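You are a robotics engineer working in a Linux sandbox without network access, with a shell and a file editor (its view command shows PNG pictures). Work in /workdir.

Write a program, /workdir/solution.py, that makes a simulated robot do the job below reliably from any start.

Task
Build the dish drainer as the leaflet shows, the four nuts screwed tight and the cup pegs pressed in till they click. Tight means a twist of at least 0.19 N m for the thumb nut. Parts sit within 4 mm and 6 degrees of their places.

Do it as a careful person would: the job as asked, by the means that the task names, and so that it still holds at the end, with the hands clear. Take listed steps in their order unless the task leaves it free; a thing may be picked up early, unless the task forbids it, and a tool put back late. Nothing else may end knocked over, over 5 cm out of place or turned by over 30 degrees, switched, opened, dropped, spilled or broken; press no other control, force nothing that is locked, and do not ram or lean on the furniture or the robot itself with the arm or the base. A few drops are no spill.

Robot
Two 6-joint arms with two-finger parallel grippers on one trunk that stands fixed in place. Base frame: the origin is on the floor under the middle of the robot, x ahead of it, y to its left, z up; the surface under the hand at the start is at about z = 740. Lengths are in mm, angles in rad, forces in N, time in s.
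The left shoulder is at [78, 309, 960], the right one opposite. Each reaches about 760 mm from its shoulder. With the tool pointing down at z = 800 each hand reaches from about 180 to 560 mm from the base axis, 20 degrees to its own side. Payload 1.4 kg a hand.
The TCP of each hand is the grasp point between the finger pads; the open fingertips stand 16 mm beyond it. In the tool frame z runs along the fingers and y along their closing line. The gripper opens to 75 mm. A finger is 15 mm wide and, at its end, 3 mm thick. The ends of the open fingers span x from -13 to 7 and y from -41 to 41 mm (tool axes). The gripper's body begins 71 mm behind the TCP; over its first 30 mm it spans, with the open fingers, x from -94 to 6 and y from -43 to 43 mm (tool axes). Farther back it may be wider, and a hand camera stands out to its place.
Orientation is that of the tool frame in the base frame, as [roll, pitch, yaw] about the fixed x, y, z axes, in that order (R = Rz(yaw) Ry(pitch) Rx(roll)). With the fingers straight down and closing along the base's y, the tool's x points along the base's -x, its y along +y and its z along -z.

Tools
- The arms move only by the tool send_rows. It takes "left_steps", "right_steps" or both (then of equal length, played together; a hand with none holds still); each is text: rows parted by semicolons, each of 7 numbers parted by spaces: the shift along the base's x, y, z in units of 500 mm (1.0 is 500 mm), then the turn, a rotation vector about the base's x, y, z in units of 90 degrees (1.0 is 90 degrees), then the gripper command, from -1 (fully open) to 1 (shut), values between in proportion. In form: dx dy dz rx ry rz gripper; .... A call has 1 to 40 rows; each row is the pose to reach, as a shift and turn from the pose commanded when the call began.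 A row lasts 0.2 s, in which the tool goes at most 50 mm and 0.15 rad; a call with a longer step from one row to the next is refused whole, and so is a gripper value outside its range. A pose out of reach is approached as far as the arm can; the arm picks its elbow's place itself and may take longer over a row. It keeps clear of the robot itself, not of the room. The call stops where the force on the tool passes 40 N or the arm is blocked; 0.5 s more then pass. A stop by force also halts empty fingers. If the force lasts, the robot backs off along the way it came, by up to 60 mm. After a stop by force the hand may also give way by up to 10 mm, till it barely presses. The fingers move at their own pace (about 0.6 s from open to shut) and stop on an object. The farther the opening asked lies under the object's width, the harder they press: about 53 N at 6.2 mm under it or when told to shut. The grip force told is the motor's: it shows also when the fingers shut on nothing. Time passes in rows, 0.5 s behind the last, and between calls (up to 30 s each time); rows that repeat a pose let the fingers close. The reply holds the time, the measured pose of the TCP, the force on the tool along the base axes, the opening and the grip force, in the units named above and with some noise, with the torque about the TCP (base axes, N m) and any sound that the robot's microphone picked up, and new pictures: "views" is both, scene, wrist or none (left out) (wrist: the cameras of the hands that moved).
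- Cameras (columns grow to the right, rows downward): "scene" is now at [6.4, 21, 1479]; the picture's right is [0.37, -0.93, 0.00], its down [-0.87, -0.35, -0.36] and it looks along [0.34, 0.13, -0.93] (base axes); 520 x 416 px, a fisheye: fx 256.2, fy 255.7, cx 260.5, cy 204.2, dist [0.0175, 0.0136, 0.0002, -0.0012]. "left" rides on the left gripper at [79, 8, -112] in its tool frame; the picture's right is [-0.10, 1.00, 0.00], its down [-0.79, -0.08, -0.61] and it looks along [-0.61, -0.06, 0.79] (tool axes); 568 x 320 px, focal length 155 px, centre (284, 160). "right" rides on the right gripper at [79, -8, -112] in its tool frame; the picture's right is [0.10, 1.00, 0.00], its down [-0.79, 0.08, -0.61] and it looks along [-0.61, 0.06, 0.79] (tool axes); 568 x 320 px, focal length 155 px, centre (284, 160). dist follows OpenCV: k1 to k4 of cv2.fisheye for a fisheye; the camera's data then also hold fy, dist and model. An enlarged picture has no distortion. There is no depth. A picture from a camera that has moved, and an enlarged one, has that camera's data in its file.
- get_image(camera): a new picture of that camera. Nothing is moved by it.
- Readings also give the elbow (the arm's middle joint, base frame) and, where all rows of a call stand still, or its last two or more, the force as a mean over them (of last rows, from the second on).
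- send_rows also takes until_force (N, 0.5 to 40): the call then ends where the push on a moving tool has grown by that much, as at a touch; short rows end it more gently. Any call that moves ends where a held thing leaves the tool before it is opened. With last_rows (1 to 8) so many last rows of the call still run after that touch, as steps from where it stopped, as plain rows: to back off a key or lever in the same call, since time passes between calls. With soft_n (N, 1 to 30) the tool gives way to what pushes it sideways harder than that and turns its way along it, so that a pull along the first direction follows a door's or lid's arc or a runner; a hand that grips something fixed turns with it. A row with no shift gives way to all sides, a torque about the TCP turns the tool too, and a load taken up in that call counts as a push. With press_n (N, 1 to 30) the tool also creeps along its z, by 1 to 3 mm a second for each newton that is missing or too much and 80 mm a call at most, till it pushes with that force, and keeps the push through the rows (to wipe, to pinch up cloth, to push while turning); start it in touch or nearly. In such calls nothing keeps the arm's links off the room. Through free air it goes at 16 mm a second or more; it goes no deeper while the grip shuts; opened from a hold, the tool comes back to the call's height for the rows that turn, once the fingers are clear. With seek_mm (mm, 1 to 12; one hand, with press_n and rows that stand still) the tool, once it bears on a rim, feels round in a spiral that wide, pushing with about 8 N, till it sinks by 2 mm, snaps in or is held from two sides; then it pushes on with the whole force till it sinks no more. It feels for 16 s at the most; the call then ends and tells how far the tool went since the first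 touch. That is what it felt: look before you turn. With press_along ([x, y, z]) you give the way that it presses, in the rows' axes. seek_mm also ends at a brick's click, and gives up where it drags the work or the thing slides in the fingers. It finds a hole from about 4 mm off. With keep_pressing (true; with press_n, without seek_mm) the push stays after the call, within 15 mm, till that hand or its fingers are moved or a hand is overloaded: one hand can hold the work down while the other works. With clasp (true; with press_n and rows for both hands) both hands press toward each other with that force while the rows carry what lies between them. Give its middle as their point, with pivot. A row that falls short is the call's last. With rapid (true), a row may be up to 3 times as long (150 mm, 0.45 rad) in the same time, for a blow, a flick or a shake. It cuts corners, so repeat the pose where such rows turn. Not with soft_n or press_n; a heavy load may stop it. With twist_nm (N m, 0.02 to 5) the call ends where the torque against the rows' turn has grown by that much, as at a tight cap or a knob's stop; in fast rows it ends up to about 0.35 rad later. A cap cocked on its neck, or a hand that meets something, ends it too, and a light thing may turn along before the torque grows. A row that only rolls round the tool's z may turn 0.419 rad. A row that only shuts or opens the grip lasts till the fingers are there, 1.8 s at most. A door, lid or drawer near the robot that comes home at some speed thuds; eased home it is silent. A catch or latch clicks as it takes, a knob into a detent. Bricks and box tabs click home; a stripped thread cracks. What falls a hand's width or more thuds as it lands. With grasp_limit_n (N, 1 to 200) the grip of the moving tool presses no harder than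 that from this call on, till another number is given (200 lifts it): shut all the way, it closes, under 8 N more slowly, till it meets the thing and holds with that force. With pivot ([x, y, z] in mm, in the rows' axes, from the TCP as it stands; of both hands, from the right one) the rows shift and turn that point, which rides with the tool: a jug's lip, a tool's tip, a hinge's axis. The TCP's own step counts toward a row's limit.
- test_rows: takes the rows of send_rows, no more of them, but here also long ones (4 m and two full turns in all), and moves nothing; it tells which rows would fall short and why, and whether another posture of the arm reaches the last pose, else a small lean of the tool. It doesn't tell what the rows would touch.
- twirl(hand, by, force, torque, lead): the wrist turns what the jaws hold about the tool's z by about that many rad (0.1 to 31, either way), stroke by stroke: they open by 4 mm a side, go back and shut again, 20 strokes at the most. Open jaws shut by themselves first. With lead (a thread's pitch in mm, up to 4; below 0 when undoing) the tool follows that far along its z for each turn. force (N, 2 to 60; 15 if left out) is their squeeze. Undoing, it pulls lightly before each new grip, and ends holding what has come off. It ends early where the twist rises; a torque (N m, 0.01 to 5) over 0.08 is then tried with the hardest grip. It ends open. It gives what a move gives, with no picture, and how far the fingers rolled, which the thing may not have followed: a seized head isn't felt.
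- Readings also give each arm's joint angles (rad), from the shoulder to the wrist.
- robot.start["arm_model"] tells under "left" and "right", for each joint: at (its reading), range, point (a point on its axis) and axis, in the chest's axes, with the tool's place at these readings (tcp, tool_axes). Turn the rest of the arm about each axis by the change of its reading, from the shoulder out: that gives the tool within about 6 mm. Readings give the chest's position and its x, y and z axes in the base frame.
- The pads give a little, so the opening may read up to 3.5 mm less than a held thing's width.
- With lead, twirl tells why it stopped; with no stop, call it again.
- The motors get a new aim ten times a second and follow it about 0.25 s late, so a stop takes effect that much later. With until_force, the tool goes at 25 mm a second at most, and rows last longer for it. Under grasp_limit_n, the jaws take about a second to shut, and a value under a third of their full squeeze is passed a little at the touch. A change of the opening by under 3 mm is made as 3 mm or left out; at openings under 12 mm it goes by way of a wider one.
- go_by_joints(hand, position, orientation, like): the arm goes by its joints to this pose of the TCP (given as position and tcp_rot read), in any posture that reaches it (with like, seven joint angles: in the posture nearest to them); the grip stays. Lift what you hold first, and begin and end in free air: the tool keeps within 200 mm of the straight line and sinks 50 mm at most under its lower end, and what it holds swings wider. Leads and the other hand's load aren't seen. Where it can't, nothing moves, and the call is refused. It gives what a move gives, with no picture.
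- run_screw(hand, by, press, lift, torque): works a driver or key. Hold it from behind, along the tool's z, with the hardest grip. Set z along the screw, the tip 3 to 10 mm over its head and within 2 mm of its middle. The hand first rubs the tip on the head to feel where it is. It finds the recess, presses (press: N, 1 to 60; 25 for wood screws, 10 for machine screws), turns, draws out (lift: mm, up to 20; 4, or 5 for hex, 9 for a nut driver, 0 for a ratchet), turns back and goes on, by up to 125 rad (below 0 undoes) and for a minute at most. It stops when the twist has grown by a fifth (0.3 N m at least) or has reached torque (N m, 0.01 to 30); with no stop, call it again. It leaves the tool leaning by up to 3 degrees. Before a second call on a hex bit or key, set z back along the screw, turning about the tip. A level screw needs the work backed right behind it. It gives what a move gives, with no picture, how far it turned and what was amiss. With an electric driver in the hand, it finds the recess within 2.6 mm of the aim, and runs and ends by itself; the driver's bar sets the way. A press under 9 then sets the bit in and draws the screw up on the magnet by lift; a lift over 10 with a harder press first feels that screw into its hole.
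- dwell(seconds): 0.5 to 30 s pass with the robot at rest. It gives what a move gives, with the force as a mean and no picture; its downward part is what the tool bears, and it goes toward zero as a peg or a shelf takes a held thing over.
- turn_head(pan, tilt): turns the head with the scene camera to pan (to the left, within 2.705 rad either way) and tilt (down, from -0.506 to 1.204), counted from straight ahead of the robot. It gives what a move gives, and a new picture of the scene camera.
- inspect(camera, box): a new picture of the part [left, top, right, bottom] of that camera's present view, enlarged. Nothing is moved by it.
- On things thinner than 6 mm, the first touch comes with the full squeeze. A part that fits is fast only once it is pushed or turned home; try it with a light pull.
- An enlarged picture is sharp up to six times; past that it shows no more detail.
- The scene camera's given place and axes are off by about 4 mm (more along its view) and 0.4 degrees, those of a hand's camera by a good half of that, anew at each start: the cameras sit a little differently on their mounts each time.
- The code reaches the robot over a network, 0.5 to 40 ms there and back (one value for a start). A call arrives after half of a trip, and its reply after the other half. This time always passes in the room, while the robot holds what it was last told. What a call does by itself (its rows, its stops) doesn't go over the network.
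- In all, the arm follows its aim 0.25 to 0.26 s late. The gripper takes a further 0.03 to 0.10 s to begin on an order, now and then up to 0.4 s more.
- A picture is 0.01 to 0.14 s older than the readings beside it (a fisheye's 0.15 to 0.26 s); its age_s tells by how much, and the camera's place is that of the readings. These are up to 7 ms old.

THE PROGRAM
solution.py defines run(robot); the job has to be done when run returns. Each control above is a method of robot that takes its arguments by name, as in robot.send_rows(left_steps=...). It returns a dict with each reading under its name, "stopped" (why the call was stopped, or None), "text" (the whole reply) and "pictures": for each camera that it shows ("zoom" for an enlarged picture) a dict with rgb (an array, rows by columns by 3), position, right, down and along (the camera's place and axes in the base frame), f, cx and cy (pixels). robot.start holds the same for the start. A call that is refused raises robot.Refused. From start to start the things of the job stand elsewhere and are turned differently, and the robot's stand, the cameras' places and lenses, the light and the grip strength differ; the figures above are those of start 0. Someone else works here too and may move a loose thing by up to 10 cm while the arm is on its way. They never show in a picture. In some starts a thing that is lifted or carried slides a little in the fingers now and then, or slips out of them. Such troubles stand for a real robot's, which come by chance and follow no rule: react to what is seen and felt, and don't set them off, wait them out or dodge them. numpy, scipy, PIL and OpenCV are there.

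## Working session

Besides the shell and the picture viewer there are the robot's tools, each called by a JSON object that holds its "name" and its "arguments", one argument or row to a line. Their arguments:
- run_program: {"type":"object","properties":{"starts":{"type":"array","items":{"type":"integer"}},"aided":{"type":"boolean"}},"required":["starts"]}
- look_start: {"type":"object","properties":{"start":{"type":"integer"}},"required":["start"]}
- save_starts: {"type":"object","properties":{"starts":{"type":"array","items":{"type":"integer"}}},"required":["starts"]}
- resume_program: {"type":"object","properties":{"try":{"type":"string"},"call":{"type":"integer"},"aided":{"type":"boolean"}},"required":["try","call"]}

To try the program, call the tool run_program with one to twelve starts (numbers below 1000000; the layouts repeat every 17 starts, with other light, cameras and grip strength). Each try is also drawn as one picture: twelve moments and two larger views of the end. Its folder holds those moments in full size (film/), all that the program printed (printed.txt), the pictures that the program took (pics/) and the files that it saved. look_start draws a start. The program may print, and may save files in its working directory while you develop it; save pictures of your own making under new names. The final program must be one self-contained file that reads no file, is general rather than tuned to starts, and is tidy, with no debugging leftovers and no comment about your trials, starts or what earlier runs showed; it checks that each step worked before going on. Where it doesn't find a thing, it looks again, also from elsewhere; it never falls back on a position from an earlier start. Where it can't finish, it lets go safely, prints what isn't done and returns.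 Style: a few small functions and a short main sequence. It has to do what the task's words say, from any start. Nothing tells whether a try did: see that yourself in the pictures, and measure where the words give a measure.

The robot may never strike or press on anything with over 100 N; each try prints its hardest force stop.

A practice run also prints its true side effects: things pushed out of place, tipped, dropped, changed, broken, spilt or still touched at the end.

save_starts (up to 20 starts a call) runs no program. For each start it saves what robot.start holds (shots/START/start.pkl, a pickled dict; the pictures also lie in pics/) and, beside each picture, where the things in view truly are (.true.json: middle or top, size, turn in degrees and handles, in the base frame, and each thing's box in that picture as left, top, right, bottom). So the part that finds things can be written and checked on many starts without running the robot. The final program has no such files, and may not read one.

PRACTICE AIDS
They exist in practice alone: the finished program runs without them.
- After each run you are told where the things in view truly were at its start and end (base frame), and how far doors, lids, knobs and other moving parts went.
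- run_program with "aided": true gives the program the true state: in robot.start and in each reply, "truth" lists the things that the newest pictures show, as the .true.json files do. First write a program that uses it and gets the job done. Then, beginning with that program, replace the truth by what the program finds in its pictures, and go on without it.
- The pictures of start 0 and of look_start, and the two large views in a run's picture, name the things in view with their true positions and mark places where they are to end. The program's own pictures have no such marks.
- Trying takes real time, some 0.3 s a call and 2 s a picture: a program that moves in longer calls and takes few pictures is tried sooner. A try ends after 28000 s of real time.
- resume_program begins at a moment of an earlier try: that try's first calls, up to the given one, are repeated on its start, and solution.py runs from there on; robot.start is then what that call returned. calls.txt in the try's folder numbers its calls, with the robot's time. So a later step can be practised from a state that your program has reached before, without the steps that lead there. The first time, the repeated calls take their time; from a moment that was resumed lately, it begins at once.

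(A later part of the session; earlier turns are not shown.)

{"name": "run_program", "arguments": {
  "starts": [53,54,62,65,66,67,61,78,59,56,51,52],
  "aided": true
}}

```text
start 53: the program ran to its end; ended at 3346 s after 1930 calls; force stops 1, the hardest at 40 N; side effects: none; picture: runs/052_start53/film.png
truly, at the start (base frame, mm): drainer base middle [552.0, 50.0, 761.0], turned -92.0 degrees; drainer rail middle [482.0, 238.0, 750.0], turned 0.0 degrees; drainer rail middle [561.0, 310.0, 750.0], turned 4.0 degrees; tall hoop middle [590.0, -221.0, 806.0], turned -2.0 degrees; tall hoop middle [548.0, -220.0, 806.0], turned -2.0 degrees; tall hoop middle [506.0, -219.0, 806.0], turned -2.0 degrees; low hoop middle [464.0, -217.0, 788.0], turned -2.0 degrees; low hoop middle [422.0, -216.0, 788.0], turned -2.0 degrees; low hoop middle [380.0, -215.0, 788.0], turned -2.0 degrees; cutlery pot middle [541.0, -378.0, 780.0], turned -54.0 degrees; pot divider middle [350.0, -358.0, 790.0], turned 76.0 degrees; thumb nut middle [416.0, 391.0, 747.0], turned -15.0 degrees; thumb nut middle [391.0, 126.0, 747.0], turned -94.0 degrees; thumb nut middle [333.0, -98.0, 747.0], turned 57.0 degrees; thumb nut middle [321.0, -275.0, 747.0], turned -46.0 degrees; cup peg middle [488.0, 409.0, 795.0], turned -97.0 degrees
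truly, at the end (base frame, mm): drainer base middle [395.0, 5.0, 761.0], turned -95.0 degrees; drainer rail middle [473.0, -2.0, 759.0], turned -95.0 degrees; drainer rail middle [393.0, 5.0, 759.0], turned -95.0 degrees; tall hoop middle [434.0, 19.0, 810.0], turned -95.0 degrees; tall hoop middle [437.0, 53.0, 810.0], turned -95.0 degrees; tall hoop middle [440.0, 86.0, 810.0], turned -95.0 degrees; low hoop middle [425.0, -84.0, 792.0], turned -95.0 degrees; low hoop middle [429.0, -51.0, 793.0], turned -95.0 degrees; low hoop middle [431.0, -17.0, 793.0], turned -95.0 degrees; cutlery pot middle [321.0, -89.0, 789.0], turned 148.0 degrees; pot divider middle [321.0, -90.0, 803.0], turned 85.0 degrees; thumb nut middle [483.0, 123.0, 776.0], turned -43.0 degrees; thumb nut middle [403.0, 129.0, 776.0], turned 147.0 degrees; thumb nut middle [462.0, -127.0, 776.0], turned 129.0 degrees; thumb nut middle [382.0, -120.0, 776.0], turned -94.0 degrees; cup peg middle [327.0, -10.0, 799.0], turned -110.0 degrees
Setback: the nut is not where it was
The drainer is built.
real time 1657

start 54: the program ran to its end; ended at 3747 s after 2222 calls; force stops 0; side effects: none; picture: runs/052_start54/film.png
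truly, at the start (base frame, mm): drainer base middle [547.0, -23.0, 761.0], turned 174.0 degrees; drainer rail middle [496.0, 196.0, 750.0], turned -3.0 degrees; drainer rail middle [453.0, 273.0, 750.0], turned 0.0 degrees; tall hoop middle [661.0, -277.0, 806.0], turned -6.0 degrees; tall hoop middle [619.0, -273.0, 806.0], turned -6.0 degrees; tall hoop middle [578.0, -268.0, 806.0], turned -6.0 degrees; low hoop middle [536.0, -264.0, 788.0], turned -6.0 degrees; low hoop middle [494.0, -260.0, 788.0], turned -6.0 degrees; low hoop middle [452.0, -256.0, 788.0], turned -6.0 degrees; cutlery pot middle [495.0, -388.0, 780.0], turned -101.0 degrees; pot divider middle [356.0, -291.0, 790.0], turned 177.0 degrees; thumb nut middle [335.0, -54.0, 747.0], turned -177.0 degrees; thumb nut middle [374.0, 144.0, 747.0], turned 166.0 degrees; thumb nut middle [317.0, 204.0, 747.0], turned -15.0 degrees; thumb nut middle [344.0, -157.0, 747.0], turned -153.0 degrees; cup peg middle [456.0, 337.0, 795.0], turned -81.0 degrees
truly, at the end (base frame, mm): drainer base middle [419.0, -16.0, 761.0], turned 176.0 degrees; drainer rail middle [414.0, -94.0, 759.0], turned -4.0 degrees; drainer rail middle [420.0, -14.0, 759.0], turned -4.0 degrees; tall hoop middle [434.0, -55.0, 810.0], turned -4.0 degrees; tall hoop middle [468.0, -57.0, 810.0], turned -4.0 degrees; tall hoop middle [501.0, -59.0, 810.0], turned -4.0 degrees; low hoop middle [332.0, -48.0, 792.0], turned 176.0 degrees; low hoop middle [366.0, -50.0, 792.0], turned -4.0 degrees; low hoop middle [402.0, -53.0, 792.0], turned -4.0 degrees; cutlery pot middle [325.0, 57.0, 789.0], turned -49.0 degrees; pot divider middle [325.0, 57.0, 803.0], turned -4.0 degrees; thumb nut middle [289.0, -85.0, 776.0], turned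 94.0 degrees; thumb nut middle [544.0, -22.0, 776.0], turned 118.0 degrees; thumb nut middle [539.0, -102.0, 776.0], turned -109.0 degrees; thumb nut middle [295.0, -5.0, 776.0], turned -154.0 degrees; cup peg middle [403.0, 50.0, 800.0], turned -127.0 degrees
Setback: the nut is not where it was
Setback: a peg does not click
Setback: a peg does not click
The drainer is built.
real time 1912

start 62: the program ran to its end; ended at 3223 s after 1794 calls; force stops 0; side effects: none; picture: runs/052_start62/film.png
truly, at the start (base frame, mm): drainer base middle [464.0, -30.0, 761.0], turned -89.0 degrees; drainer rail middle [439.0, 164.0, 750.0], turned 0.0 degrees; drainer rail middle [417.0, 234.0, 750.0], turned -1.0 degrees; tall hoop middle [633.0, -316.0, 806.0], turned 0.0 degrees; tall hoop middle [591.0, -316.0, 806.0], turned 0.0 degrees; tall hoop middle [549.0, -316.0, 806.0], turned 0.0 degrees; low hoop middle [507.0, -316.0, 788.0], turned 0.0 degrees; low hoop middle [465.0, -316.0, 788.0], turned 0.0 degrees; low hoop middle [423.0, -316.0, 788.0], turned 0.0 degrees; cutlery pot middle [634.0, -116.0, 780.0], turned -95.0 degrees; pot divider middle [342.0, -283.0, 790.0], turned -38.0 degrees; thumb nut middle [315.0, -124.0, 747.0], turned 85.0 degrees; thumb nut middle [268.0, -232.0, 747.0], turned -150.0 degrees; thumb nut middle [283.0, 50.0, 747.0], turned -124.0 degrees; thumb nut middle [377.0, -410.0, 747.0], turned 116.0 degrees; cup peg middle [432.0, 360.0, 795.0], turned -115.0 degrees
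truly, at the end (base frame, mm): drainer base middle [355.0, -9.0, 761.0], turned -88.0 degrees; drainer rail middle [353.0, -9.0, 759.0], turned -88.0 degrees; drainer rail middle [433.0, -7.0, 759.0], turned -88.0 degrees; tall hoop middle [393.0, 8.0, 810.0], turned 92.0 degrees; tall hoop middle [391.0, 43.0, 810.0], turned 92.0 degrees; tall hoop middle [390.0, 77.0, 810.0], turned 92.0 degrees; low hoop middle [396.0, -93.0, 792.0], turned -88.0 degrees; low hoop middle [395.0, -59.0, 792.0], turned -88.0 degrees; low hoop middle [394.0, -25.0, 792.0], turned -88.0 degrees; cutlery pot middle [292.0, -111.0, 789.0], turned -50.0 degrees; pot divider middle [292.0, -111.0, 803.0], turned 93.0 degrees; thumb nut middle [349.0, 116.0, 776.0], turned 11.0 degrees; thumb nut middle [357.0, -134.0, 776.0], turned 94.0 degrees; thumb nut middle [429.0, 119.0, 776.0], turned 121.0 degrees; thumb nut middle [437.0, -131.0, 776.0], turned 135.0 degrees; cup peg middle [290.0, -31.0, 799.0], turned -178.0 degrees
The drainer is built.
real time 1541

start 65: the program ran to its end; ended at 3316 s after 1919 calls; force stops 0; side effects: none; picture: runs/052_start65/film.png
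truly, at the start (base frame, mm): drainer base middle [575.0, -52.0, 761.0], turned -88.0 degrees; drainer rail middle [504.0, 158.0, 750.0], turned 2.0 degrees; drainer rail middle [543.0, 215.0, 750.0], turned 4.0 degrees; tall hoop middle [581.0, -304.0, 806.0], turned -3.0 degrees; tall hoop middle [539.0, -302.0, 806.0], turned -3.0 degrees; tall hoop middle [497.0, -300.0, 806.0], turned -3.0 degrees; low hoop middle [455.0, -299.0, 788.0], turned -3.0 degrees; low hoop middle [413.0, -297.0, 788.0], turned -3.0 degrees; low hoop middle [371.0, -295.0, 788.0], turned -3.0 degrees; cutlery pot middle [681.0, -292.0, 780.0], turned 131.0 degrees; pot divider middle [771.0, -394.0, 790.0], turned -58.0 degrees; thumb nut middle [733.0, 93.0, 747.0], turned 83.0 degrees; thumb nut middle [419.0, 30.0, 747.0], turned -83.0 degrees; thumb nut middle [408.0, 86.0, 747.0], turned 119.0 degrees; thumb nut middle [362.0, -4.0, 747.0], turned -81.0 degrees; cup peg middle [391.0, 292.0, 795.0], turned -73.0 degrees
truly, at the end (base frame, mm): drainer base middle [409.0, -46.0, 761.0], turned -88.0 degrees; drainer rail middle [487.0, -43.0, 759.0], turned -88.0 degrees; drainer rail middle [408.0, -47.0, 759.0], turned -88.0 degrees; tall hoop middle [447.0, -28.0, 810.0], turned -88.0 degrees; tall hoop middle [446.0, 5.0, 810.0], turned -88.0 degrees; tall hoop middle [444.0, 38.0, 810.0], turned -88.0 degrees; low hoop middle [451.0, -130.0, 792.0], turned -88.0 degrees; low hoop middle [450.0, -96.0, 792.0], turned -88.0 degrees; low hoop middle [448.0, -64.0, 792.0], turned -88.0 degrees; cutlery pot middle [348.0, -149.0, 789.0], turned -176.0 degrees; pot divider middle [349.0, -149.0, 803.0], turned -52.0 degrees; thumb nut middle [492.0, -168.0, 776.0], turned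 62.0 degrees; thumb nut middle [483.0, 81.0, 776.0], turned -104.0 degrees; thumb nut middle [412.0, -171.0, 776.0], turned 47.0 degrees; thumb nut middle [403.0, 79.0, 776.0], turned 71.0 degrees; cup peg middle [344.0, -70.0, 799.0], turned 123.0 degrees
Setback: the nut is not where it was
Setback: something is in the way of the left hand
Setback: the nut or its place is not to be seen
The drainer is built.
real time 1573

start 66: the program ran to its end; ended at 3588 s after 1632 calls; force stops 0; side effects: none; picture: runs/052_start66/film.png
truly, at the start (base frame, mm): drainer base middle [538.0, 5.0, 761.0], turned -179.0 degrees; drainer rail middle [486.0, 238.0, 750.0], turned 9.0 degrees; drainer rail middle [442.0, 306.0, 750.0], turned -3.0 degrees; tall hoop middle [585.0, -195.0, 806.0], turned 0.0 degrees; tall hoop middle [543.0, -195.0, 806.0], turned 0.0 degrees; tall hoop middle [501.0, -195.0, 806.0], turned 0.0 degrees; low hoop middle [459.0, -195.0, 788.0], turned 0.0 degrees; low hoop middle [417.0, -195.0, 788.0], turned 0.0 degrees; low hoop middle [375.0, -195.0, 788.0], turned 0.0 degrees; cutlery pot middle [654.0, -157.0, 780.0], turned -20.0 degrees; pot divider middle [629.0, -312.0, 790.0], turned 21.0 degrees; thumb nut middle [406.0, 171.0, 747.0], turned 0.0 degrees; thumb nut middle [333.0, -26.0, 747.0], turned -53.0 degrees; thumb nut middle [330.0, 27.0, 747.0], turned 137.0 degrees; thumb nut middle [400.0, -363.0, 747.0], turned 114.0 degrees; cup peg middle [479.0, 379.0, 795.0], turned -70.0 degrees
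truly, at the end (base frame, mm): drainer base middle [385.0, -18.0, 759.0], turned -175.0 degrees; drainer rail middle [392.0, -96.0, 757.0], turned 5.0 degrees; drainer rail middle [384.0, -16.0, 757.0], turned 5.0 degrees; tall hoop middle [585.0, -195.0, 806.0], turned 0.0 degrees; tall hoop middle [543.0, -195.0, 806.0], turned 0.0 degrees; tall hoop middle [500.0, -195.0, 806.0], turned 0.0 degrees; low hoop middle [459.0, -195.0, 788.0], turned 0.0 degrees; low hoop middle [417.0, -195.0, 788.0], turned 0.0 degrees; low hoop middle [375.0, -195.0, 788.0], turned 0.0 degrees; cutlery pot middle [654.0, -157.0, 780.0], turned -20.0 degrees; pot divider middle [629.0, -312.0, 790.0], turned 21.0 degrees; thumb nut middle [509.0, -5.0, 776.0], turned -71.0 degrees; thumb nut middle [516.0, -85.0, 776.0], turned -166.0 degrees; thumb nut middle [266.0, -106.0, 773.0], turned 89.0 degrees; thumb nut middle [260.0, -27.0, 773.0], turned 29.0 degrees; cup peg middle [479.0, 379.0, 795.0], turned -70.0 degrees
Setback: something is in the way of the right hand
Setback: the tall hoop is not in the right hand
Setback: no tall hoop is to be found
Setback: no tall hoop is to be found
Setback: no tall hoop is to be found
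Not done: tall hoop not built in, tall hoop not built in, tall hoop not built in, low hoop not built in, low hoop not built in, low hoop not built in, peg not built in, peg not built in, peg not built in, pot not built in, divider not built in
real time 1601

start 67: the program ran to its end; ended at 3336 s after 1801 calls; force stops 0; side effects: none; picture: runs/052_start67/film.png
truly, at the start (base frame, mm): drainer base middle [449.0, -42.0, 761.0], turned -91.0 degrees; drainer rail middle [385.0, 158.0, 750.0], turned 179.0 degrees; drainer rail middle [462.0, 217.0, 750.0], turned -178.0 degrees; tall hoop middle [475.0, -320.0, 806.0], turned -2.0 degrees; tall hoop middle [433.0, -319.0, 806.0], turned -2.0 degrees; tall hoop middle [391.0, -317.0, 806.0], turned -2.0 degrees; low hoop middle [349.0, -316.0, 788.0], turned -2.0 degrees; low hoop middle [307.0, -315.0, 788.0], turned -2.0 degrees; low hoop middle [265.0, -313.0, 788.0], turned -2.0 degrees; cutlery pot middle [251.0, -433.0, 780.0], turned 32.0 degrees; pot divider middle [256.0, -104.0, 790.0], turned 89.0 degrees; thumb nut middle [288.0, -214.0, 747.0], turned -118.0 degrees; thumb nut middle [213.0, -310.0, 747.0], turned 80.0 degrees; thumb nut middle [242.0, 89.0, 747.0], turned -89.0 degrees; thumb nut middle [546.0, -282.0, 747.0], turned 23.0 degrees; cup peg middle [358.0, 299.0, 795.0], turned -72.0 degrees
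truly, at the end (base frame, mm): drainer base middle [368.0, -34.0, 761.0], turned -88.0 degrees; drainer rail middle [366.0, -34.0, 759.0], turned 92.0 degrees; drainer rail middle [446.0, -33.0, 759.0], turned 92.0 degrees; tall hoop middle [406.0, -16.0, 810.0], turned -88.0 degrees; tall hoop middle [404.0, 18.0, 810.0], turned -88.0 degrees; tall hoop middle [403.0, 52.0, 810.0], turned 92.0 degrees; low hoop middle [408.0, -118.0, 792.0], turned -88.0 degrees; low hoop middle [408.0, -84.0, 792.0], turned -88.0 degrees; low hoop middle [407.0, -50.0, 792.0], turned -89.0 degrees; cutlery pot middle [305.0, -136.0, 789.0], turned -58.0 degrees; pot divider middle [305.0, -135.0, 803.0], turned 91.0 degrees; thumb nut middle [362.0, 90.0, 776.0], turned 96.0 degrees; thumb nut middle [369.0, -159.0, 776.0], turned -84.0 degrees; thumb nut middle [442.0, 93.0, 776.0], turned -156.0 degrees; thumb nut middle [449.0, -157.0, 776.0], turned -166.0 degrees; cup peg middle [298.0, 74.0, 799.0], turned -58.0 degrees
Setback: the nut is not where it was
The drainer is built.
real time 1595

start 61: the program ran to its end; ended at 3172 s after 1751 calls; force stops 0; side effects: none; picture: runs/052_start61/film.png
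truly, at the start (base frame, mm): drainer base middle [535.0, -16.0, 761.0], turned -87.0 degrees; drainer rail middle [535.0, 175.0, 750.0], turned 176.0 degrees; drainer rail middle [479.0, 238.0, 750.0], turned 5.0 degrees; tall hoop middle [533.0, -268.0, 806.0], turned 0.0 degrees; tall hoop middle [491.0, -268.0, 806.0], turned 0.0 degrees; tall hoop middle [449.0, -268.0, 806.0], turned 0.0 degrees; low hoop middle [407.0, -269.0, 788.0], turned 0.0 degrees; low hoop middle [365.0, -269.0, 788.0], turned 0.0 degrees; low hoop middle [323.0, -269.0, 788.0], turned 0.0 degrees; cutlery pot middle [758.0, -314.0, 780.0], turned 88.0 degrees; pot divider middle [374.0, -401.0, 790.0], turned -129.0 degrees; thumb nut middle [353.0, 27.0, 747.0], turned -125.0 degrees; thumb nut middle [333.0, -110.0, 747.0], turned -50.0 degrees; thumb nut middle [354.0, 167.0, 747.0], turned -27.0 degrees; thumb nut middle [635.0, -208.0, 747.0], turned -42.0 degrees; cup peg middle [342.0, 369.0, 795.0], turned -108.0 degrees
truly, at the end (base frame, mm): drainer base middle [400.0, -20.0, 761.0], turned -87.0 degrees; drainer rail middle [478.0, -17.0, 759.0], turned 93.0 degrees; drainer rail middle [398.0, -20.0, 759.0], turned -87.0 degrees; tall hoop middle [437.0, -2.0, 810.0], turned -87.0 degrees; tall hoop middle [436.0, 32.0, 810.0], turned -87.0 degrees; tall hoop middle [435.0, 67.0, 810.0], turned -87.0 degrees; low hoop middle [442.0, -103.0, 792.0], turned -87.0 degrees; low hoop middle [440.0, -69.0, 792.0], turned -87.0 degrees; low hoop middle [439.0, -35.0, 792.0], turned -87.0 degrees; cutlery pot middle [339.0, -122.0, 789.0], turned -179.0 degrees; pot divider middle [339.0, -123.0, 803.0], turned -87.0 degrees; thumb nut middle [472.0, 109.0, 776.0],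 turned -92.0 degrees; thumb nut middle [484.0, -141.0, 776.0], turned 16.0 degrees; thumb nut middle [392.0, 105.0, 776.0], turned -145.0 degrees; thumb nut middle [404.0, -145.0, 776.0], turned -104.0 degrees; cup peg middle [328.0, 86.0, 799.0], turned -120.0 degrees
The drainer is built.
real time 1554

start 78: the program ran to its end; ended at 3272 s after 1805 calls; force stops 0; side effects: none; picture: runs/052_start78/film.png
truly, at the start (base frame, mm): drainer base middle [535.0, -16.0, 761.0], turned -87.0 degrees; drainer rail middle [535.0, 175.0, 750.0], turned 176.0 degrees; drainer rail middle [479.0, 238.0, 750.0], turned 5.0 degrees; tall hoop middle [533.0, -268.0, 806.0], turned 0.0 degrees; tall hoop middle [491.0, -268.0, 806.0], turned 0.0 degrees; tall hoop middle [449.0, -268.0, 806.0], turned 0.0 degrees; low hoop middle [407.0, -269.0, 788.0], turned 0.0 degrees; low hoop middle [365.0, -269.0, 788.0], turned 0.0 degrees; low hoop middle [323.0, -269.0, 788.0], turned 0.0 degrees; cutlery pot middle [758.0, -314.0, 780.0], turned 88.0 degrees; pot divider middle [374.0, -401.0, 790.0], turned -129.0 degrees; thumb nut middle [353.0, 27.0, 747.0], turned -125.0 degrees; thumb nut middle [333.0, -110.0, 747.0], turned -50.0 degrees; thumb nut middle [354.0, 167.0, 747.0], turned -27.0 degrees; thumb nut middle [635.0, -208.0, 747.0], turned -42.0 degrees; cup peg middle [342.0, 369.0, 795.0], turned -108.0 degrees
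truly, at the end (base frame, mm): drainer base middle [393.0, -4.0, 761.0], turned -88.0 degrees; drainer rail middle [470.0, -2.0, 759.0], turned 92.0 degrees; drainer rail middle [391.0, -4.0, 759.0], turned -88.0 degrees; tall hoop middle [430.0, 14.0, 810.0], turned -88.0 degrees; tall hoop middle [429.0, 50.0, 810.0], turned -88.0 degrees; tall hoop middle [428.0, 84.0, 810.0], turned -88.0 degrees; low hoop middle [434.0, -88.0, 792.0], turned -88.0 degrees; low hoop middle [432.0, -54.0, 792.0], turned -88.0 degrees; low hoop middle [431.0, -21.0, 793.0], turned -88.0 degrees; cutlery pot middle [330.0, -106.0, 789.0], turned 170.0 degrees; pot divider middle [330.0, -105.0, 803.0], turned -88.0 degrees; thumb nut middle [466.0, 123.0, 776.0], turned 97.0 degrees; thumb nut middle [475.0, -126.0, 776.0], turned -99.0 degrees; thumb nut middle [386.0, 120.0, 776.0], turned 171.0 degrees; thumb nut middle [395.0, -129.0, 776.0], turned 133.0 degrees; cup peg middle [327.0, -27.0, 800.0], turned 122.0 degrees
Setback: the divider or its place is not to be seen
The drainer is built.
real time 1640

start 59: the program ran to its end; ended at 2911 s after 1519 calls; force stops 1, the hardest at 44 N; side effects: drainer peg is still touched; picture: runs/052_start59/film.png
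truly, at the start (base frame, mm): drainer base middle [489.0, 100.0, 761.0], turned -94.0 degrees; drainer rail middle [453.0, 304.0, 750.0], turned 5.0 degrees; drainer rail middle [445.0, 358.0, 750.0], turned 0.0 degrees; tall hoop middle [580.0, -145.0, 806.0], turned -3.0 degrees; tall hoop middle [538.0, -143.0, 806.0], turned -3.0 degrees; tall hoop middle [496.0, -141.0, 806.0], turned -3.0 degrees; low hoop middle [454.0, -139.0, 788.0], turned -3.0 degrees; low hoop middle [412.0, -137.0, 788.0], turned -3.0 degrees; low hoop middle [370.0, -135.0, 788.0], turned -3.0 degrees; cutlery pot middle [294.0, 2.0, 780.0], turned -145.0 degrees; pot divider middle [420.0, -293.0, 790.0], turned -101.0 degrees; thumb nut middle [265.0, 292.0, 747.0], turned -149.0 degrees; thumb nut middle [285.0, 162.0, 747.0], turned 20.0 degrees; thumb nut middle [330.0, -245.0, 747.0], turned -78.0 degrees; thumb nut middle [293.0, -123.0, 747.0], turned -153.0 degrees; cup peg middle [486.0, 464.0, 795.0], turned -107.0 degrees
truly, at the end (base frame, mm): drainer base middle [448.0, 327.0, 761.0], turned -166.0 degrees; drainer rail middle [467.0, 250.0, 759.0], turned -166.0 degrees; drainer rail middle [448.0, 328.0, 759.0], turned -166.0 degrees; tall hoop middle [471.0, 293.0, 810.0], turned -166.0 degrees; tall hoop middle [510.0, 302.0, 810.0], turned -166.0 degrees; tall hoop middle [537.0, 309.0, 810.0], turned 14.0 degrees; low hoop middle [374.0, 269.0, 792.0], turned -166.0 degrees; low hoop middle [410.0, 278.0, 792.0], turned -166.0 degrees; low hoop middle [441.0, 286.0, 792.0], turned -166.0 degrees; cutlery pot middle [291.0, 468.0, 780.0], turned -21.0 degrees; pot divider middle [420.0, -293.0, 790.0], turned -101.0 degrees; thumb nut middle [569.0, 358.0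, 776.0], turned -38.0 degrees; thumb nut middle [326.0, 299.0, 776.0], turned -81.0 degrees; thumb nut middle [345.0, 221.0, 776.0], turned 61.0 degrees; cup peg middle [412.0, 386.0, 799.0], turned 165.0 degrees; cup peg middle [109.0, 535.0, 957.0], turned -3.0 degrees
Setback: a peg does not click
Setback: the base is not to be seen
Setback: the base is not to be seen
Setback: the base is not to be seen
Setback: the base is not to be seen
Setback: the peg or its place is not to be seen
Setback: a move was refused: row 1 steps farther than a row can; nothing moved
Not done: peg not built in, peg not built in, pot not built in, divider not built in
real time 1514

start 56: the program ran to its end; ended at 3554 s after 1998 calls; force stops 0; side effects: none; picture: runs/052_start56/film.png
truly, at the start (base frame, mm): drainer base middle [529.0, 60.0, 761.0], turned -89.0 degrees; drainer rail middle [492.0, 256.0, 750.0], turned -1.0 degrees; drainer rail middle [665.0, 315.0, 750.0], turned 173.0 degrees; tall hoop middle [585.0, -195.0, 806.0], turned 0.0 degrees; tall hoop middle [543.0, -195.0, 806.0], turned 0.0 degrees; tall hoop middle [501.0, -195.0, 806.0], turned 0.0 degrees; low hoop middle [459.0, -195.0, 788.0], turned 0.0 degrees; low hoop middle [417.0, -195.0, 788.0], turned 0.0 degrees; low hoop middle [375.0, -195.0, 788.0], turned 0.0 degrees; cutlery pot middle [503.0, -333.0, 780.0], turned 152.0 degrees; pot divider middle [393.0, -315.0, 790.0], turned 2.0 degrees; thumb nut middle [321.0, 359.0, 747.0], turned 48.0 degrees; thumb nut middle [312.0, 275.0, 747.0], turned -56.0 degrees; thumb nut middle [433.0, 319.0, 747.0], turned 151.0 degrees; thumb nut middle [352.0, -39.0, 747.0], turned 135.0 degrees; cup peg middle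 [437.0, 437.0, 795.0], turned -93.0 degrees
truly, at the end (base frame, mm): drainer base middle [390.0, 19.0, 761.0], turned -99.0 degrees; drainer rail middle [467.0, 8.0, 759.0], turned -99.0 degrees; drainer rail middle [389.0, 19.0, 759.0], turned 81.0 degrees; tall hoop middle [430.0, 29.0, 810.0], turned -98.0 degrees; tall hoop middle [436.0, 63.0, 810.0], turned -98.0 degrees; tall hoop middle [441.0, 96.0, 810.0], turned -98.0 degrees; low hoop middle [415.0, -71.0, 792.0], turned -98.0 degrees; low hoop middle [420.0, -37.0, 792.0], turned -99.0 degrees; low hoop middle [425.0, -4.0, 792.0], turned -98.0 degrees; cutlery pot middle [311.0, -69.0, 789.0], turned 47.0 degrees; pot divider middle [311.0, -70.0, 803.0], turned -99.0 degrees; thumb nut middle [487.0, 131.0, 776.0], turned 30.0 degrees; thumb nut middle [408.0, 143.0, 776.0], turned -67.0 degrees; thumb nut middle [448.0, -116.0, 776.0], turned 71.0 degrees; thumb nut middle [369.0, -104.0, 776.0], turned -121.0 degrees; cup peg middle [331.0, 74.0, 800.0], turned -111.0 degrees
Setback: the tall hoop is not in the right hand
Setback: a peg does not click
The drainer is built.
real time 1755

start 51: the program ran to its end; ended at 3036 s after 1702 calls; force stops 0; side effects: drainer divider is still touched; picture: runs/052_start51/film.png
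truly, at the start (base frame, mm): drainer base middle [475.0, -50.0, 761.0], turned -90.0 degrees; drainer rail middle [548.0, 179.0, 750.0], turned 0.0 degrees; drainer rail middle [256.0, 239.0, 750.0], turned 91.0 degrees; tall hoop middle [508.0, -307.0, 806.0], turned 0.0 degrees; tall hoop middle [466.0, -307.0, 806.0], turned 0.0 degrees; tall hoop middle [424.0, -307.0, 806.0], turned 0.0 degrees; low hoop middle [382.0, -307.0, 788.0], turned 0.0 degrees; low hoop middle [340.0, -308.0, 788.0], turned 0.0 degrees; low hoop middle [298.0, -308.0, 788.0], turned 0.0 degrees; cutlery pot middle [519.0, -424.0, 780.0], turned -160.0 degrees; pot divider middle [634.0, -321.0, 790.0], turned 112.0 degrees; thumb nut middle [648.0, -67.0, 747.0], turned -29.0 degrees; thumb nut middle [357.0, 166.0, 747.0], turned 50.0 degrees; thumb nut middle [277.0, 22.0, 747.0], turned 33.0 degrees; thumb nut middle [272.0, -152.0, 747.0], turned 106.0 degrees; cup peg middle [407.0, 302.0, 795.0], turned -89.0 degrees
truly, at the end (base frame, mm): drainer base middle [373.0, -63.0, 761.0], turned -95.0 degrees; drainer rail middle [372.0, -63.0, 759.0], turned -95.0 degrees; drainer rail middle [451.0, -70.0, 759.0], turned 85.0 degrees; tall hoop middle [412.0, -46.0, 810.0], turned 85.0 degrees; tall hoop middle [415.0, -16.0, 810.0], turned 86.0 degrees; tall hoop middle [418.0, 18.0, 810.0], turned -95.0 degrees; low hoop middle [404.0, -149.0, 792.0], turned -95.0 degrees; low hoop middle [406.0, -119.0, 793.0], turned -95.0 degrees; low hoop middle [410.0, -83.0, 793.0], turned -95.0 degrees; cutlery pot middle [298.0, -157.0, 789.0], turned -90.0 degrees; pot divider middle [105.0, -529.0, 980.0], turned 13.0 degrees; thumb nut middle [361.0, -187.0, 776.0], turned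 -133.0 degrees; thumb nut middle [382.0, 62.0, 776.0], turned -65.0 degrees; thumb nut middle [461.0, 55.0, 776.0], turned 62.0 degrees; thumb nut middle [440.0, -194.0, 776.0], turned -34.0 degrees; cup peg middle [316.0, 51.0, 799.0], turned -80.0 degrees
Setback: the right arm falls short of [ 247. -223.  763.]
Setback: the right arm falls short of [ 354. -393.  860.]
Setback: the nut is not where it was
Setback: the nut is not seen where it was
Setback: the divider or its place is not to be seen
Setback: the divider or its place is not to be seen
Setback: the divider or its place is not to be seen
Setback: the divider or its place is not to be seen
Setback: the divider or its place is not to be seen
Setback: the divider or its place is not to be seen
Setback: the divider or its place is not to be seen
Not done: divider not built in
real time 1537

start 52: the program ran to its end; ended at 3651 s after 1987 calls; force stops 0; side effects: none; picture: runs/052_start52/film.png
truly, at the start (base frame, mm): drainer base middle [505.0, -83.0, 761.0], turned -91.0 degrees; drainer rail middle [454.0, 111.0, 750.0], turned 2.0 degrees; drainer rail middle [445.0, 158.0, 750.0], turned 0.0 degrees; tall hoop middle [542.0, -337.0, 806.0], turned -3.0 degrees; tall hoop middle [500.0, -335.0, 806.0], turned -3.0 degrees; tall hoop middle [458.0, -333.0, 806.0], turned -3.0 degrees; low hoop middle [416.0, -330.0, 788.0], turned -3.0 degrees; low hoop middle [374.0, -328.0, 788.0], turned -3.0 degrees; low hoop middle [332.0, -326.0, 788.0], turned -3.0 degrees; cutlery pot middle [610.0, -414.0, 780.0], turned 2.0 degrees; pot divider middle [435.0, -479.0, 790.0], turned 97.0 degrees; thumb nut middle [341.0, -33.0, 747.0], turned 12.0 degrees; thumb nut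 middle [289.0, -200.0, 747.0], turned -22.0 degrees; thumb nut middle [274.0, -335.0, 747.0], turned 119.0 degrees; thumb nut middle [311.0, -481.0, 747.0], turned 58.0 degrees; cup peg middle [392.0, 230.0, 795.0], turned -52.0 degrees
truly, at the end (base frame, mm): drainer base middle [366.0, -70.0, 761.0], turned -93.0 degrees; drainer rail middle [364.0, -70.0, 759.0], turned -93.0 degrees; drainer rail middle [444.0, -74.0, 759.0], turned -93.0 degrees; tall hoop middle [405.0, -57.0, 810.0], turned -92.0 degrees; tall hoop middle [407.0, -21.0, 810.0], turned 88.0 degrees; tall hoop middle [409.0, 11.0, 810.0], turned -92.0 degrees; low hoop middle [400.0, -157.0, 792.0], turned -92.0 degrees; low hoop middle [402.0, -123.0, 792.0], turned -92.0 degrees; low hoop middle [403.0, -89.0, 792.0], turned -92.0 degrees; cutlery pot middle [296.0, -168.0, 789.0], turned -30.0 degrees; pot divider middle [296.0, -168.0, 803.0], turned -93.0 degrees; thumb nut middle [450.0, 51.0, 776.0], turned -98.0 degrees; thumb nut middle [438.0, -199.0, 776.0], turned -31.0 degrees; thumb nut middle [358.0, -195.0, 776.0], turned -168.0 degrees; thumb nut middle [370.0, 55.0, 776.0], turned -39.0 degrees; cup peg middle [299.0, -87.0, 799.0], turned 117.0 degrees
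Setback: no tall hoop is to be found
The drainer is built.
real time 1749
```

```bash
cd /workdir && cat dbg.sh show.sh; for s in 53 54 62 65 66 67 61 78 59 56 51 52; do echo "== $s"; grep -h -E "SETBACK|VERDICT|STOPPED|SHORT|Traceback" runs/052_start$s/debug.txt | cut -c1-260; grep -h "^lean" runs/052_start$s/debug.txt | grep True | cut -c1-120; done
```

```text
# dbg.sh RUN[_startS] [grep -v pattern] : compact debug log
python - "$@" <<'P'
import sys,glob,re
t=open(sorted(glob.glob(f'runs/{sys.argv[1]}')+glob.glob(f'runs/{sys.argv[1]}_*'))[0]+'/debug.txt').read()
t=re.sub(r'\n   \[(s\d+) c(\d+)\]',r' \1c\2',t); t=t.replace('-0. ','0 ').replace(' 0. ',' 0 ').replace('-0.]','0]'); t=re.sub(r'(?<=\S) +',' ',t).replace('[ ','[').replace(' ]',']').replace("'",'').replace('  lower ','').replace('  stroke ','')
t=re.sub(r'Traceback.*\n(?=  File.*\n.*\n(.*\n)?\S)','',t,flags=re.S)
L=[l for l in t.split('\n') if not (len(sys.argv)>2 and re.search(sys.argv[2],l))]
print('\n'.join(L))
P
# show.sh RUN pattern before after maxcount
bash dbg.sh $1 'share|zero|camera|^check' | sed -E 's/(stroke )?[0-9]+\.0 -?[0-9]+ !?; ?//g; s/ (rail|pot):\[[^]]*\]//g; s/ wrist:\[[^]]*\]//g' | grep -B$3 -A$4 -m${5:-1} -E "$2" | cut -c1-${6:-200}
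== 53
SETBACK the nut is not where it was ['<lambda>', 'build', 'do_step', 'slide_aside', 'carry', 'take', 'approach', 'g', 'look_at'] 108
STOPPED stopped in row 5 (right hand): the force on the tool passed its limit at 40 N (the readings are from after the stop); the commanded pose is now the measured one
VERDICT 15 of 17: rail 0.4/0, rail 0.3/0, tall 0.5/0, tall 0.6/0, tall 0.5/0, low  1.1/0, low  2.1/2, low  1.9/2, pot 0.5/0, divi 1.2/0, nut 0.7/0, nut 1.2/0, nut 0.7/0, nut 0.7/0, peg 1.0/0
lean tall hoop [  0.2  -0.2  -0.1   3.9 -64.9   5.1] True
== 54
SETBACK the nut is not where it was ['<lambda>', 'build', 'do_step', 'add_part', 'carry', 'take', 'approach', 'g', 'look_at'] 645
SETBACK a peg does not click ['<lambda>', 'build', 'do_step', 'add_part', 'carry', 'give', 'press'] 1619
SETBACK a peg does not click ['<lambda>', 'build', 'do_step', 'add_part', 'carry', 'give', 'press'] 1803
VERDICT 15 of 17: rail 0.5/0, rail 0.9/0, tall 0.7/0, tall 0.9/0, tall 0.9/0, low  0.5/0, low  0.7/0, low  2.6/4, pot 1.2/0, divi 1.2/0, nut 0.3/0, nut 0.8/0, nut 0.9/0, nut 0.7/0, peg 1.8/2
lean low hoop [-0.3  0.1  0.  -0.  60.4 -2.8] True
lean tall hoop [  0.    0.    0.1   2.3 -58.8  -1.2] True
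lean tall hoop [  0.2   0.1   0.    0.9 -57.9  -2.3] True
lean tall hoop [  0.3   0.   -0.   -0.9 -65.5  -3.4] True
lean low hoop [ 0.4  0.1 -0.  -0.1 51.3  0.7] True
lean low hoop [ 0.1 -0.   0.   0.3 45.3  2.3] True
== 62
VERDICT 15 of 17: rail 0.2/0, rail 0.8/0, tall 1.5/1, tall 0.4/0, tall 0.3/0, low  0.5/0, low  0.5/0, low  0.6/0, pot 0.6/0, divi 0.6/0, nut 0.4/0, nut 0.4/0, nut 0.6/0, nut 0.4/0, peg 0.4/0
lean tall hoop [  0.5   0.1   0.1  -1.7 -57.3  -1.7] True
== 65
SETBACK the nut is not where it was ['<lambda>', 'build', 'do_step', 'add_part', 'carry', 'take', 'approach', 'g', 'look_at'] 353
SETBACK something is in the way of the left hand ['<lambda>', 'build', 'do_step', 'add_part', 'carry', 'take', 'approach', 'come_down'] 417
SETBACK the nut or its place is not to be seen ['<lambda>', 'build', 'do_step', 'add_part', 'carry', 'give', 'insert', 'g', 'sight'] 943
VERDICT 14 of 17: rail 0.3/0, rail 1.4/0, tall 0.7/0, tall 1.5/0, tall 2.3/1, low  1.2/0, low  1.3/0, low  2.4/4, pot 1.7/0, divi 2.6/0/y36 BAD(349.0, -149.0, 803.0), nut 0.7/0, nut 0.8/0, nut 0.7/0, nut 0.4/0, peg 1.7/1
lean low hoop [ 0.2 -0.1 -0.   1.1 52.2  2.7] True
lean tall hoop [ -0.1  -0.2  -0.1   4.3 -60.1   2.6] True
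== 66
SETBACK something is in the way of the right hand ['<lambda>', 'build', 'do_step', 'slide_aside', 'drag', 'approach', 'come_down'] 1249
STOPPED stopped in row 7 (right hand): the held thing left the tool; the commanded pose is now the measured one
SETBACK the tall hoop is not in the right hand ['<lambda>', 'build', 'do_step', 'add_part', 'carry', 'take', 'go', 'slide', 'glide', '_logged', 'send'] 1317
SETBACK no tall hoop is to be found ['<lambda>', 'build', 'do_step', 'add_part'] 1414
SETBACK no tall hoop is to be found ['<lambda>', 'build', 'do_step', 'add_part'] 1509
SETBACK no tall hoop is to be found ['<lambda>', 'build', 'do_step', 'add_part'] 1604
VERDICT 6 of 17: rail 1.8/1, rail 2.0/1, nut 0.4/1, nut 0.4/1, nut 3.1/1, nut 2.8/1
== 67
SETBACK the nut is not where it was ['<lambda>', 'build', 'do_step', 'slide_aside', 'carry', 'take', 'approach', 'g', 'look_at'] 150
VERDICT 15 of 17: rail 0.2/0, rail 1.7/0, tall 0.7/0, tall 0.4/0, tall 0.3/0, low  1.1/0, low  0.5/0, low  0.6/0, pot 0.6/0, divi 1.4/0, nut 0.9/0, nut 1.4/0, nut 0.8/0, nut 1.6/0, peg 0.5/1
lean tall hoop [ -0.2  -0.1   0.    1.3 -55.4 -10. ] True
== 61
VERDICT 15 of 17: rail 1.1/0, rail 0.2/0, tall 1.0/0, tall 1.2/0, tall 1.5/0, low  0.5/0, low  0.7/0, low  0.3/0, pot 1.4/0, divi 0.5/0, nut 0.7/0, nut 0.5/0, nut 0.6/0, nut 0.6/0, peg 0.6/1
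lean tall hoop [  0.5   0.1  -0.   -0.7 -60.9   3. ] True
== 78
SETBACK the divider or its place is not to be seen ['<lambda>', 'build', 'do_step', 'add_part', 'carry', 'give', 'insert', 'g', 'sight'] 1620
VERDICT 15 of 17: rail 1.2/0, rail 0.2/0, tall 0.5/0, tall 1.7/2, tall 1.7/2, low  0.5/0, low  0.9/0, low  1.6/2, pot 0.6/0, divi 1.4/0, nut 0.9/0, nut 0.4/0, nut 1.1/0, nut 0.4/0, peg 1.6/0
lean tall hoop [  0.1  -0.   -0.   -0.6 -57.    0.6] True
lean tall hoop [  0.3   0.1   0.   -2.1 -52.5   5.1] True
lean tall hoop [ -0.1   0.    0.   -1.1 -58.9   1. ] True
== 59
SETBACK a peg does not click ['<lambda>', 'build', 'do_step', 'add_part', 'carry', 'give', 'press'] 1424
SETBACK the base is not to be seen ['<lambda>', 'get_ready', 'survey'] 1440
SETBACK the base is not to be seen ['<lambda>', 'get_ready', 'survey'] 1451
SETBACK the base is not to be seen ['<lambda>', 'get_ready', 'survey'] 1462
SETBACK the base is not to be seen ['<lambda>', 'get_ready', 'survey'] 1473
SETBACK the peg or its place is not to be seen ['<lambda>', 'give', 'insert', 'line_up', 'g', 'sight'] 1481
STOPPED stopped in row 2 (left hand): the force on the tool passed its limit at 44 N (the readings are from after the stop); the commanded pose is now the measured one
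  lower 54.5 1 9.4;SETBACK a move was refused: row 1 steps farther than a row can; nothing moved ['<lambda>', 'give', 'lower', '_logged', 'send'] 1491
VERDICT 13 of 17: rail 1.3/0, rail 1.1/0, tall 3.0/4, tall 3.4/4, tall 3.2/4, low  1.0/0, low  2.3/4, low  0.4/0, pot 110.7/0 BAD(291.0, 468.0, 780.0), divi 665.4/0/y65 BAD(420.0, -293.0, 790.0), nut 0.6/0, nut 1.2/0, nut 0.4/0, nut 0.6/0, peg 0.7/1, peg 373.3
== 56
STOPPED stopped in row 7 (right hand): the held thing left the tool; the commanded pose is now the measured one
SETBACK the tall hoop is not in the right hand ['<lambda>', 'build', 'do_step', 'add_part', 'carry', 'take', 'go', 'slide', 'glide', '_logged', 'send'] 1004
SETBACK a peg does not click ['<lambda>', 'build', 'do_step', 'add_part', 'carry', 'give', 'press'] 1588
VERDICT 15 of 17: rail 1.2/0, rail 1.0/0, tall 0.9/1, tall 0.7/1, tall 1.0/2, low  0.8/0, low  0.6/0, low  0.4/0, pot 1.9/0, divi 1.9/0, nut 0.9/0, nut 0.5/0, nut 0.9/0, nut 0.6/0, peg 1.5/1
lean low hoop [ 0.2 -0.  -0.   0.1 41.5  5.7] True
lean tall hoop [ 0.1 -0.   0.  -0.2 57.2  5.4] True
lean tall hoop [ 0.1 -0.1 -0.   0.7 55.5  5.3] True
lean tall hoop [ 0.1 -0.1 -0.   3.2 55.7  4.8] True
lean tall hoop [ 0.4 -0.1 -0.   0.6 42.4  2.3] True
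lean tall hoop [ 0.3 -0.1 -0.   2.8 44.   4.4] True
lean tall hoop [ 0.1 -0.  -0.   0.2 36.   3.5] True
== 51
SHORT : row 1 (row 1: the arm would meet the robot's body; short by 4.0 mm and 0.0 rad) 194
SETBACK the right arm falls short of [ 247. -223.  763.] ['<lambda>', 'build', 'do_step', 'slide_aside', 'drag', 'settle', '_logged', 'send'] 194
SHORT : row 1 (row 1: joint 4 at its end (1 is at the shoulder); short by 19.0 mm and 0.087 rad) 639
SETBACK the right arm falls short of [ 354. -393.  860.] ['<lambda>', 'build', 'do_step', 'add_part', 'carry', 'take', 'approach', 'travel', 'move', 'swing', 'glide', '_logged', 'send'] 639
SETBACK the nut is not where it was ['<lambda>', 'build', 'do_step', 'add_part', 'carry', 'take', 'approach', 'g', 'look_at'] 654
SETBACK the nut is not seen where it was ['<lambda>', 'build', 'do_step', 'add_part', 'carry', 'give', 'g', 'look_at'] 910
SETBACK the divider or its place is not to be seen ['<lambda>', 'build', 'do_step', 'add_part', 'carry', 'give', 'insert', 'g', 'sight'] 1579
SETBACK the divider or its place is not to be seen ['<lambda>', 'build', 'give', 'insert', 'line_up', 'g', 'sight'] 1600
SETBACK the divider or its place is not to be seen ['<lambda>', 'build', 'give', 'insert', 'line_up', 'g', 'sight'] 1620
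SETBACK the divider or its place is not to be seen ['<lambda>', 'build', 'give', 'insert', 'line_up', 'g', 'sight'] 1640
SETBACK the divider or its place is not to be seen ['<lambda>', 'build', 'give', 'insert', 'line_up', 'g', 'sight'] 1660
SETBACK the divider or its place is not to be seen ['<lambda>', 'give', 'line_up', 'g', 'sight'] 1669
SETBACK the divider or its place is not to be seen ['<lambda>', 'give', 'line_up', 'g', 'sight'] 1676
VERDICT 14 of 17: rail 1.0/0, rail 0.4/0, tall 3.4/4, tall 0.6/0, tall 0.5/0, low  2.1/4, low  2.0/2, low  1.0/1, pot 0.6/0, divi 455.3/26/y-72 BAD(105.0, -529.0, 980.0), nut 1.0/0, nut 0.4/0, nut 0.7/0, nut 0.4/0, peg 1.6/1
== 52
SETBACK no tall hoop is to be found ['<lambda>', 'build', 'do_step', 'add_part'] 1258
VERDICT 15 of 17: rail 0.2/0, rail 0.2/0, tall 2.0/2, tall 0.4/0, tall 2.0/3, low  0.6/0, low  0.8/0, low  0.3/0, pot 2.0/0, divi 2.0/0, nut 0.5/0, nut 0.7/0, nut 0.6/0, nut 0.6/0, peg 0.5/1
lean tall hoop [  0.4   0.   -0.1   2.  -67.7  -0.6] True
lean tall hoop [  0.   -0.1  -0.1   1.6 -37.   -1.1] True
lean tall hoop [ 0.  -0.1 -0.   2.8 53.3  2.3] True
```

```bash
cd /workdir && bash show.sh 052_start59 "SETBACK a peg does not" 28 12 1 220; echo; echo ======; bash show.sh 052_start56 "SETBACK a peg does not" 18 40 1 220
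```

```text
  look {peg: 1.0, peg holder: 0.91} peg holder:[0.4 -0.2 0 0 0 1.6] peg:[0 0 0 -0.1 -0.7 0.1] s136c1382
  TRUE peg stand [251.7 380.9 -3.9] tilt 2 
  there peg [5.4 -0.4 -0.8] [0.1 -1. 0.8 -4.9 4. -9.8]
  lifted peg 15.6 [0 -0.3 -2.2] 1.0
  slide [0.4 0 -2.]
  look {peg: 0.99, base: 0.97, rail: 0.9} pinch:[-0.8 0.1 -0.4 -0.4 -8.7 0] base:[-0.4 -0.1 0 0 0 -0.8] s137c1397
  TRUE peg held [8. 67.7 33.4] tilt 2 rel [-63.4 1.4 33.4]
  miss [2.3 2.5 12.6 11.2 1.4 9.]
  look {peg: 0.99, base: 0.95, rail: 0.92} pinch:[-0.8 0.1 -0.4 0.2 -8.4 0] base:[-0.2 0 0 0 0 0.1] s138c1401
  TRUE peg held [7.9 70.4 21.6] tilt 2 rel [-65.9 1.1 21.6]
  miss [-0.5 2.1 0.8 10. 8.5 10.1]
  look {peg: 0.99, base: 0.92, rail: 0.87} pinch:[-0.8 0.1 -0.4 0.5 -9.1 0.1] base:[0.1 -0.1 0 0 0 -0.9] s139c1405
  TRUE peg held [6. 71.3 20.8] tilt 2 rel [-66.6 -0.9 20.8]
  miss [-1. -0.4 0 -0.9 3.1 1.]
16.9 0 -0.7; lower 13.0 0 0.0; lower 10.4 0 1.2; lower 6.0 0 4.8; lower 3.8 1 9.5;
  slide [0.2 0 -1.]
  look {peg: 0.98, base: 0.94, rail: 0.97} pinch:[-0.1 0 0 3.8 -12. 0.7] base:[-0.4 0.2 0 0 0 0.1] s140c1414
  TRUE peg held [7.5 70.6 4.6] tilt 2 rel [-65.7 0.5 4.6]
  seated 0 0 [0.5 -0.1 4.8 -3.4 -6.9 -1.]
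  press 8 4.8 [2.1 -1.2 5.3] False
  press 11 4.5 [1.2 0.3 7.2] False
  press 14 3.9 [-2.7 3.6 10.4] False
  press 17 2.8 [1.8 -0.2 13.2] False
  press 20 1.6 [0.2 0.8 14.] False
  press 23 0.9 [-2.4 4.7 16.8] False
  press 26 -0.1 [0.3 1.2 21.8] False
  press 29 -0.7 [-1.8 3.4 25.5] False
  press 32 -2.3 [-3.7 4.9 24.9] False
SETBACK a peg does not click [<lambda>, build, do_step, add_part, carry, give, press] 1424
find base 0.0 [356.2 92.9 740.]
find pot 0.47 [297.8 472.5 740.] s141c1440
SETBACK the base is not to be seen [<lambda>, get_ready, survey] 1440
find base 0.0 [356.2 92.9 740.] s142c1451
SETBACK the base is not to be seen [<lambda>, get_ready, survey] 1451
find base 0.0 [356.2 92.9 740.] s143c1462
SETBACK the base is not to be seen [<lambda>, get_ready, survey] 1462
find base 0.0 [356.2 92.9 740.] s144c1473
SETBACK the base is not to be seen [<lambda>, get_ready, survey] 1473
  slide [-0.4 0.1 2.]
  look {peg: 0.69, peg holder: 0.03} pinch:[0.2 0.1 0.3 0.5 1.5 0] peg holder:[0 0.2 0 0 0 -0.7] s145c1481
  TRUE peg held [66.3 15.4 10.9] tilt 6 

======
  miss [3.2 -1.6 0 8. -1.7 5.6]
  look {peg: 0.98, base: 0.62, rail: 0.95} pinch:[-0.8 0 -0.3 10.8 -7.3 1.9] base:[0 0.2 0 0 0 -1.4] s157c1569
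  TRUE peg held [-3.8 65.7 19.8] tilt 3 rel [-66.3 1.4 19.8]
  miss [0 0.4 0 7.7 3.5 0.7]
17.6 0 0.0; lower 14.3 0 -1.3; lower 11.7 0 3.6; lower 7.2 1 5.6; lower 6.1 2 6.9;
  slide [0.2 0 -1.]
  look {peg: 1.0, base: 0.75, rail: 0.99} pinch:[-0.1 0.1 0.1 -0.8 -6.4 -0.2] base:[-0.3 0.5 0 0 0 0.6] s158c1578
  TRUE peg held [-3.2 66.4 5.3] tilt 3 rel [-66.8 1.5 5.3]
  seated 0 0 [-0.2 0.2 6.5 1.1 -2.7 -14.9]
  press 8 5.4 [-0.4 1.7 8.9] False
  press 11 4.9 [-0.3 3.2 8.6] False
  press 14 4.5 [1.3 0.6 12.3] False
  press 17 3.5 [-1. 3.9 14.2] False
  press 20 3.1 [2.2 0.7 18.7] False
  press 23 2.3 [0.4 4.1 20.9] False
  press 26 2.0 [1. 4. 24.8] False
  press 29 1.4 [1.4 2.8 29.2] False
  press 32 -0.1 [1.2 6.2 30.1] False
SETBACK a peg does not click [<lambda>, build, do_step, add_part, carry, give, press] 1588
find base 0.43 [388.8 17.5 740.] s159c1604
  slide [0.2 0 -1.]
  look {peg: 0.98, base: 0.94, rail: 0.92} pinch:[0.2 0 0 3.6 48.3 0.7] base:[-0.1 -0.9 0 0 0 1.7] s160c1610
  TRUE peg held [8.4 58.6 34.1] tilt 2 rel [-61.2 1.6 34.1]
  miss [-3.9 -3.8 14.4 -3.4 53.7 13.9]
  look {peg: 0.98, base: 0.95, rail: 0.97} pinch:[0.2 0 0 3.1 48.1 0.6] base:[-0.3 -0.1 0 0 0 -0.4] s161c1614
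  TRUE peg held [6.1 60.2 19.8] tilt 2 rel [-62.1 -0.8 19.8]
  miss [-3.2 -0.9 0 13.3 7.8 7.3]
  look {peg: 0.97, base: 0.95, rail: 0.94} pinch:[0.2 0 0 2.4 48.6 0.4] base:[-0.2 -0.1 0 0 0 0.5] s162c1618
  TRUE peg held [7.5 64. 19.1] tilt 2 rel [-65.9 0.2 19.1]
  miss [0 1.4 -0.7 4.2 -1.7 2.]
16.7 0 -0.1; lower 12.3 0 -0.5; lower 9.9 0 1.4; lower 6.7 0 3.1; lower 4.7 1 6.3;
  slide [0.1 0 -1.]
  look {peg: 0.97, base: 0.97, rail: 0.97} pinch:[0 0 0 -0.5 -2.6 -0.1] base:[0.3 -0.1 0 0 0 0.3] s163c1627
  TRUE peg held [7.7 63.1 4.3] tilt 2 rel [-65.3 0.7 4.3]
  seated 0 0 [0.2 0.3 5.5 -4.6 -2.7 3.2]
  press 8 4.3 [-2.2 1. 4.9] False
  press 11 3.4 [-3.1 2.3 10.] False
  press 14 2.3 [-3.7 0.8 12.4] False
HEARD [heard: snap]
  press 17 -1.3 [-4.9 1.9 9.5] True
  look {peg: 0.97, base: 0.96, rail: 0.88} base:[1.9 1.9 0 0 0 1.6] peg:[0.6 0.5 0.1 34.1 -15.5 0.3] s164c1640
  TRUE peg stand [9.5 59.1 -1.1] tilt 2 rel [-63.7 1.3 -1.1]
CHECKPOINT pot 1640
shift [0. 0 0.] base inf
CHECKPOINT pot1 1640
plan pot 0.0 right [502.8 -336.2 740.] [100. -66. 8.8]
  look {pot: 0.67} s165c1648
  TRUE pot stand [-3.5 -1.8 0] tilt 0 
  look {pot: 0.73} s166c1653
  TRUE pot stand [-3.6 -0.2 0] tilt 0 
  there pot [-4. -1. 0.2] [-0.5 -0.1 -0.5 0 -0.1 -2.1]
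  lifted pot 54.2 [2.2 -0.1 -1.5] 1.7
  slide [0. 0 0.]
  look {pot: 0.96, base: 0.89, rail: 0.9} pinch:[-0.6 0 -1. 1.4 9.9 -1.2] base:[-0.3 -0.8 0 0 0 -4.3] s167c1665
  TRUE pot held [-2.5 -2.8 0.2] tilt 1 rel [0 -1.4 0.2]
  miss [2.3 1.3 13.5 1.9 4. 4.7]
  look {pot: 0.97, base: 0.92, rail: 0.92} pinch:[-0.6 0 -1. 1.1 10.3 -1.2] base:[0 -0.7 0 0 0 -1.9] s168c1669
  TRUE pot held [-3.4 -3.3 0.6] tilt 0 rel [0.7 -1.4 0.6]
  miss [0.2 0.3 -0.2 0 0.7 -4.2]
```

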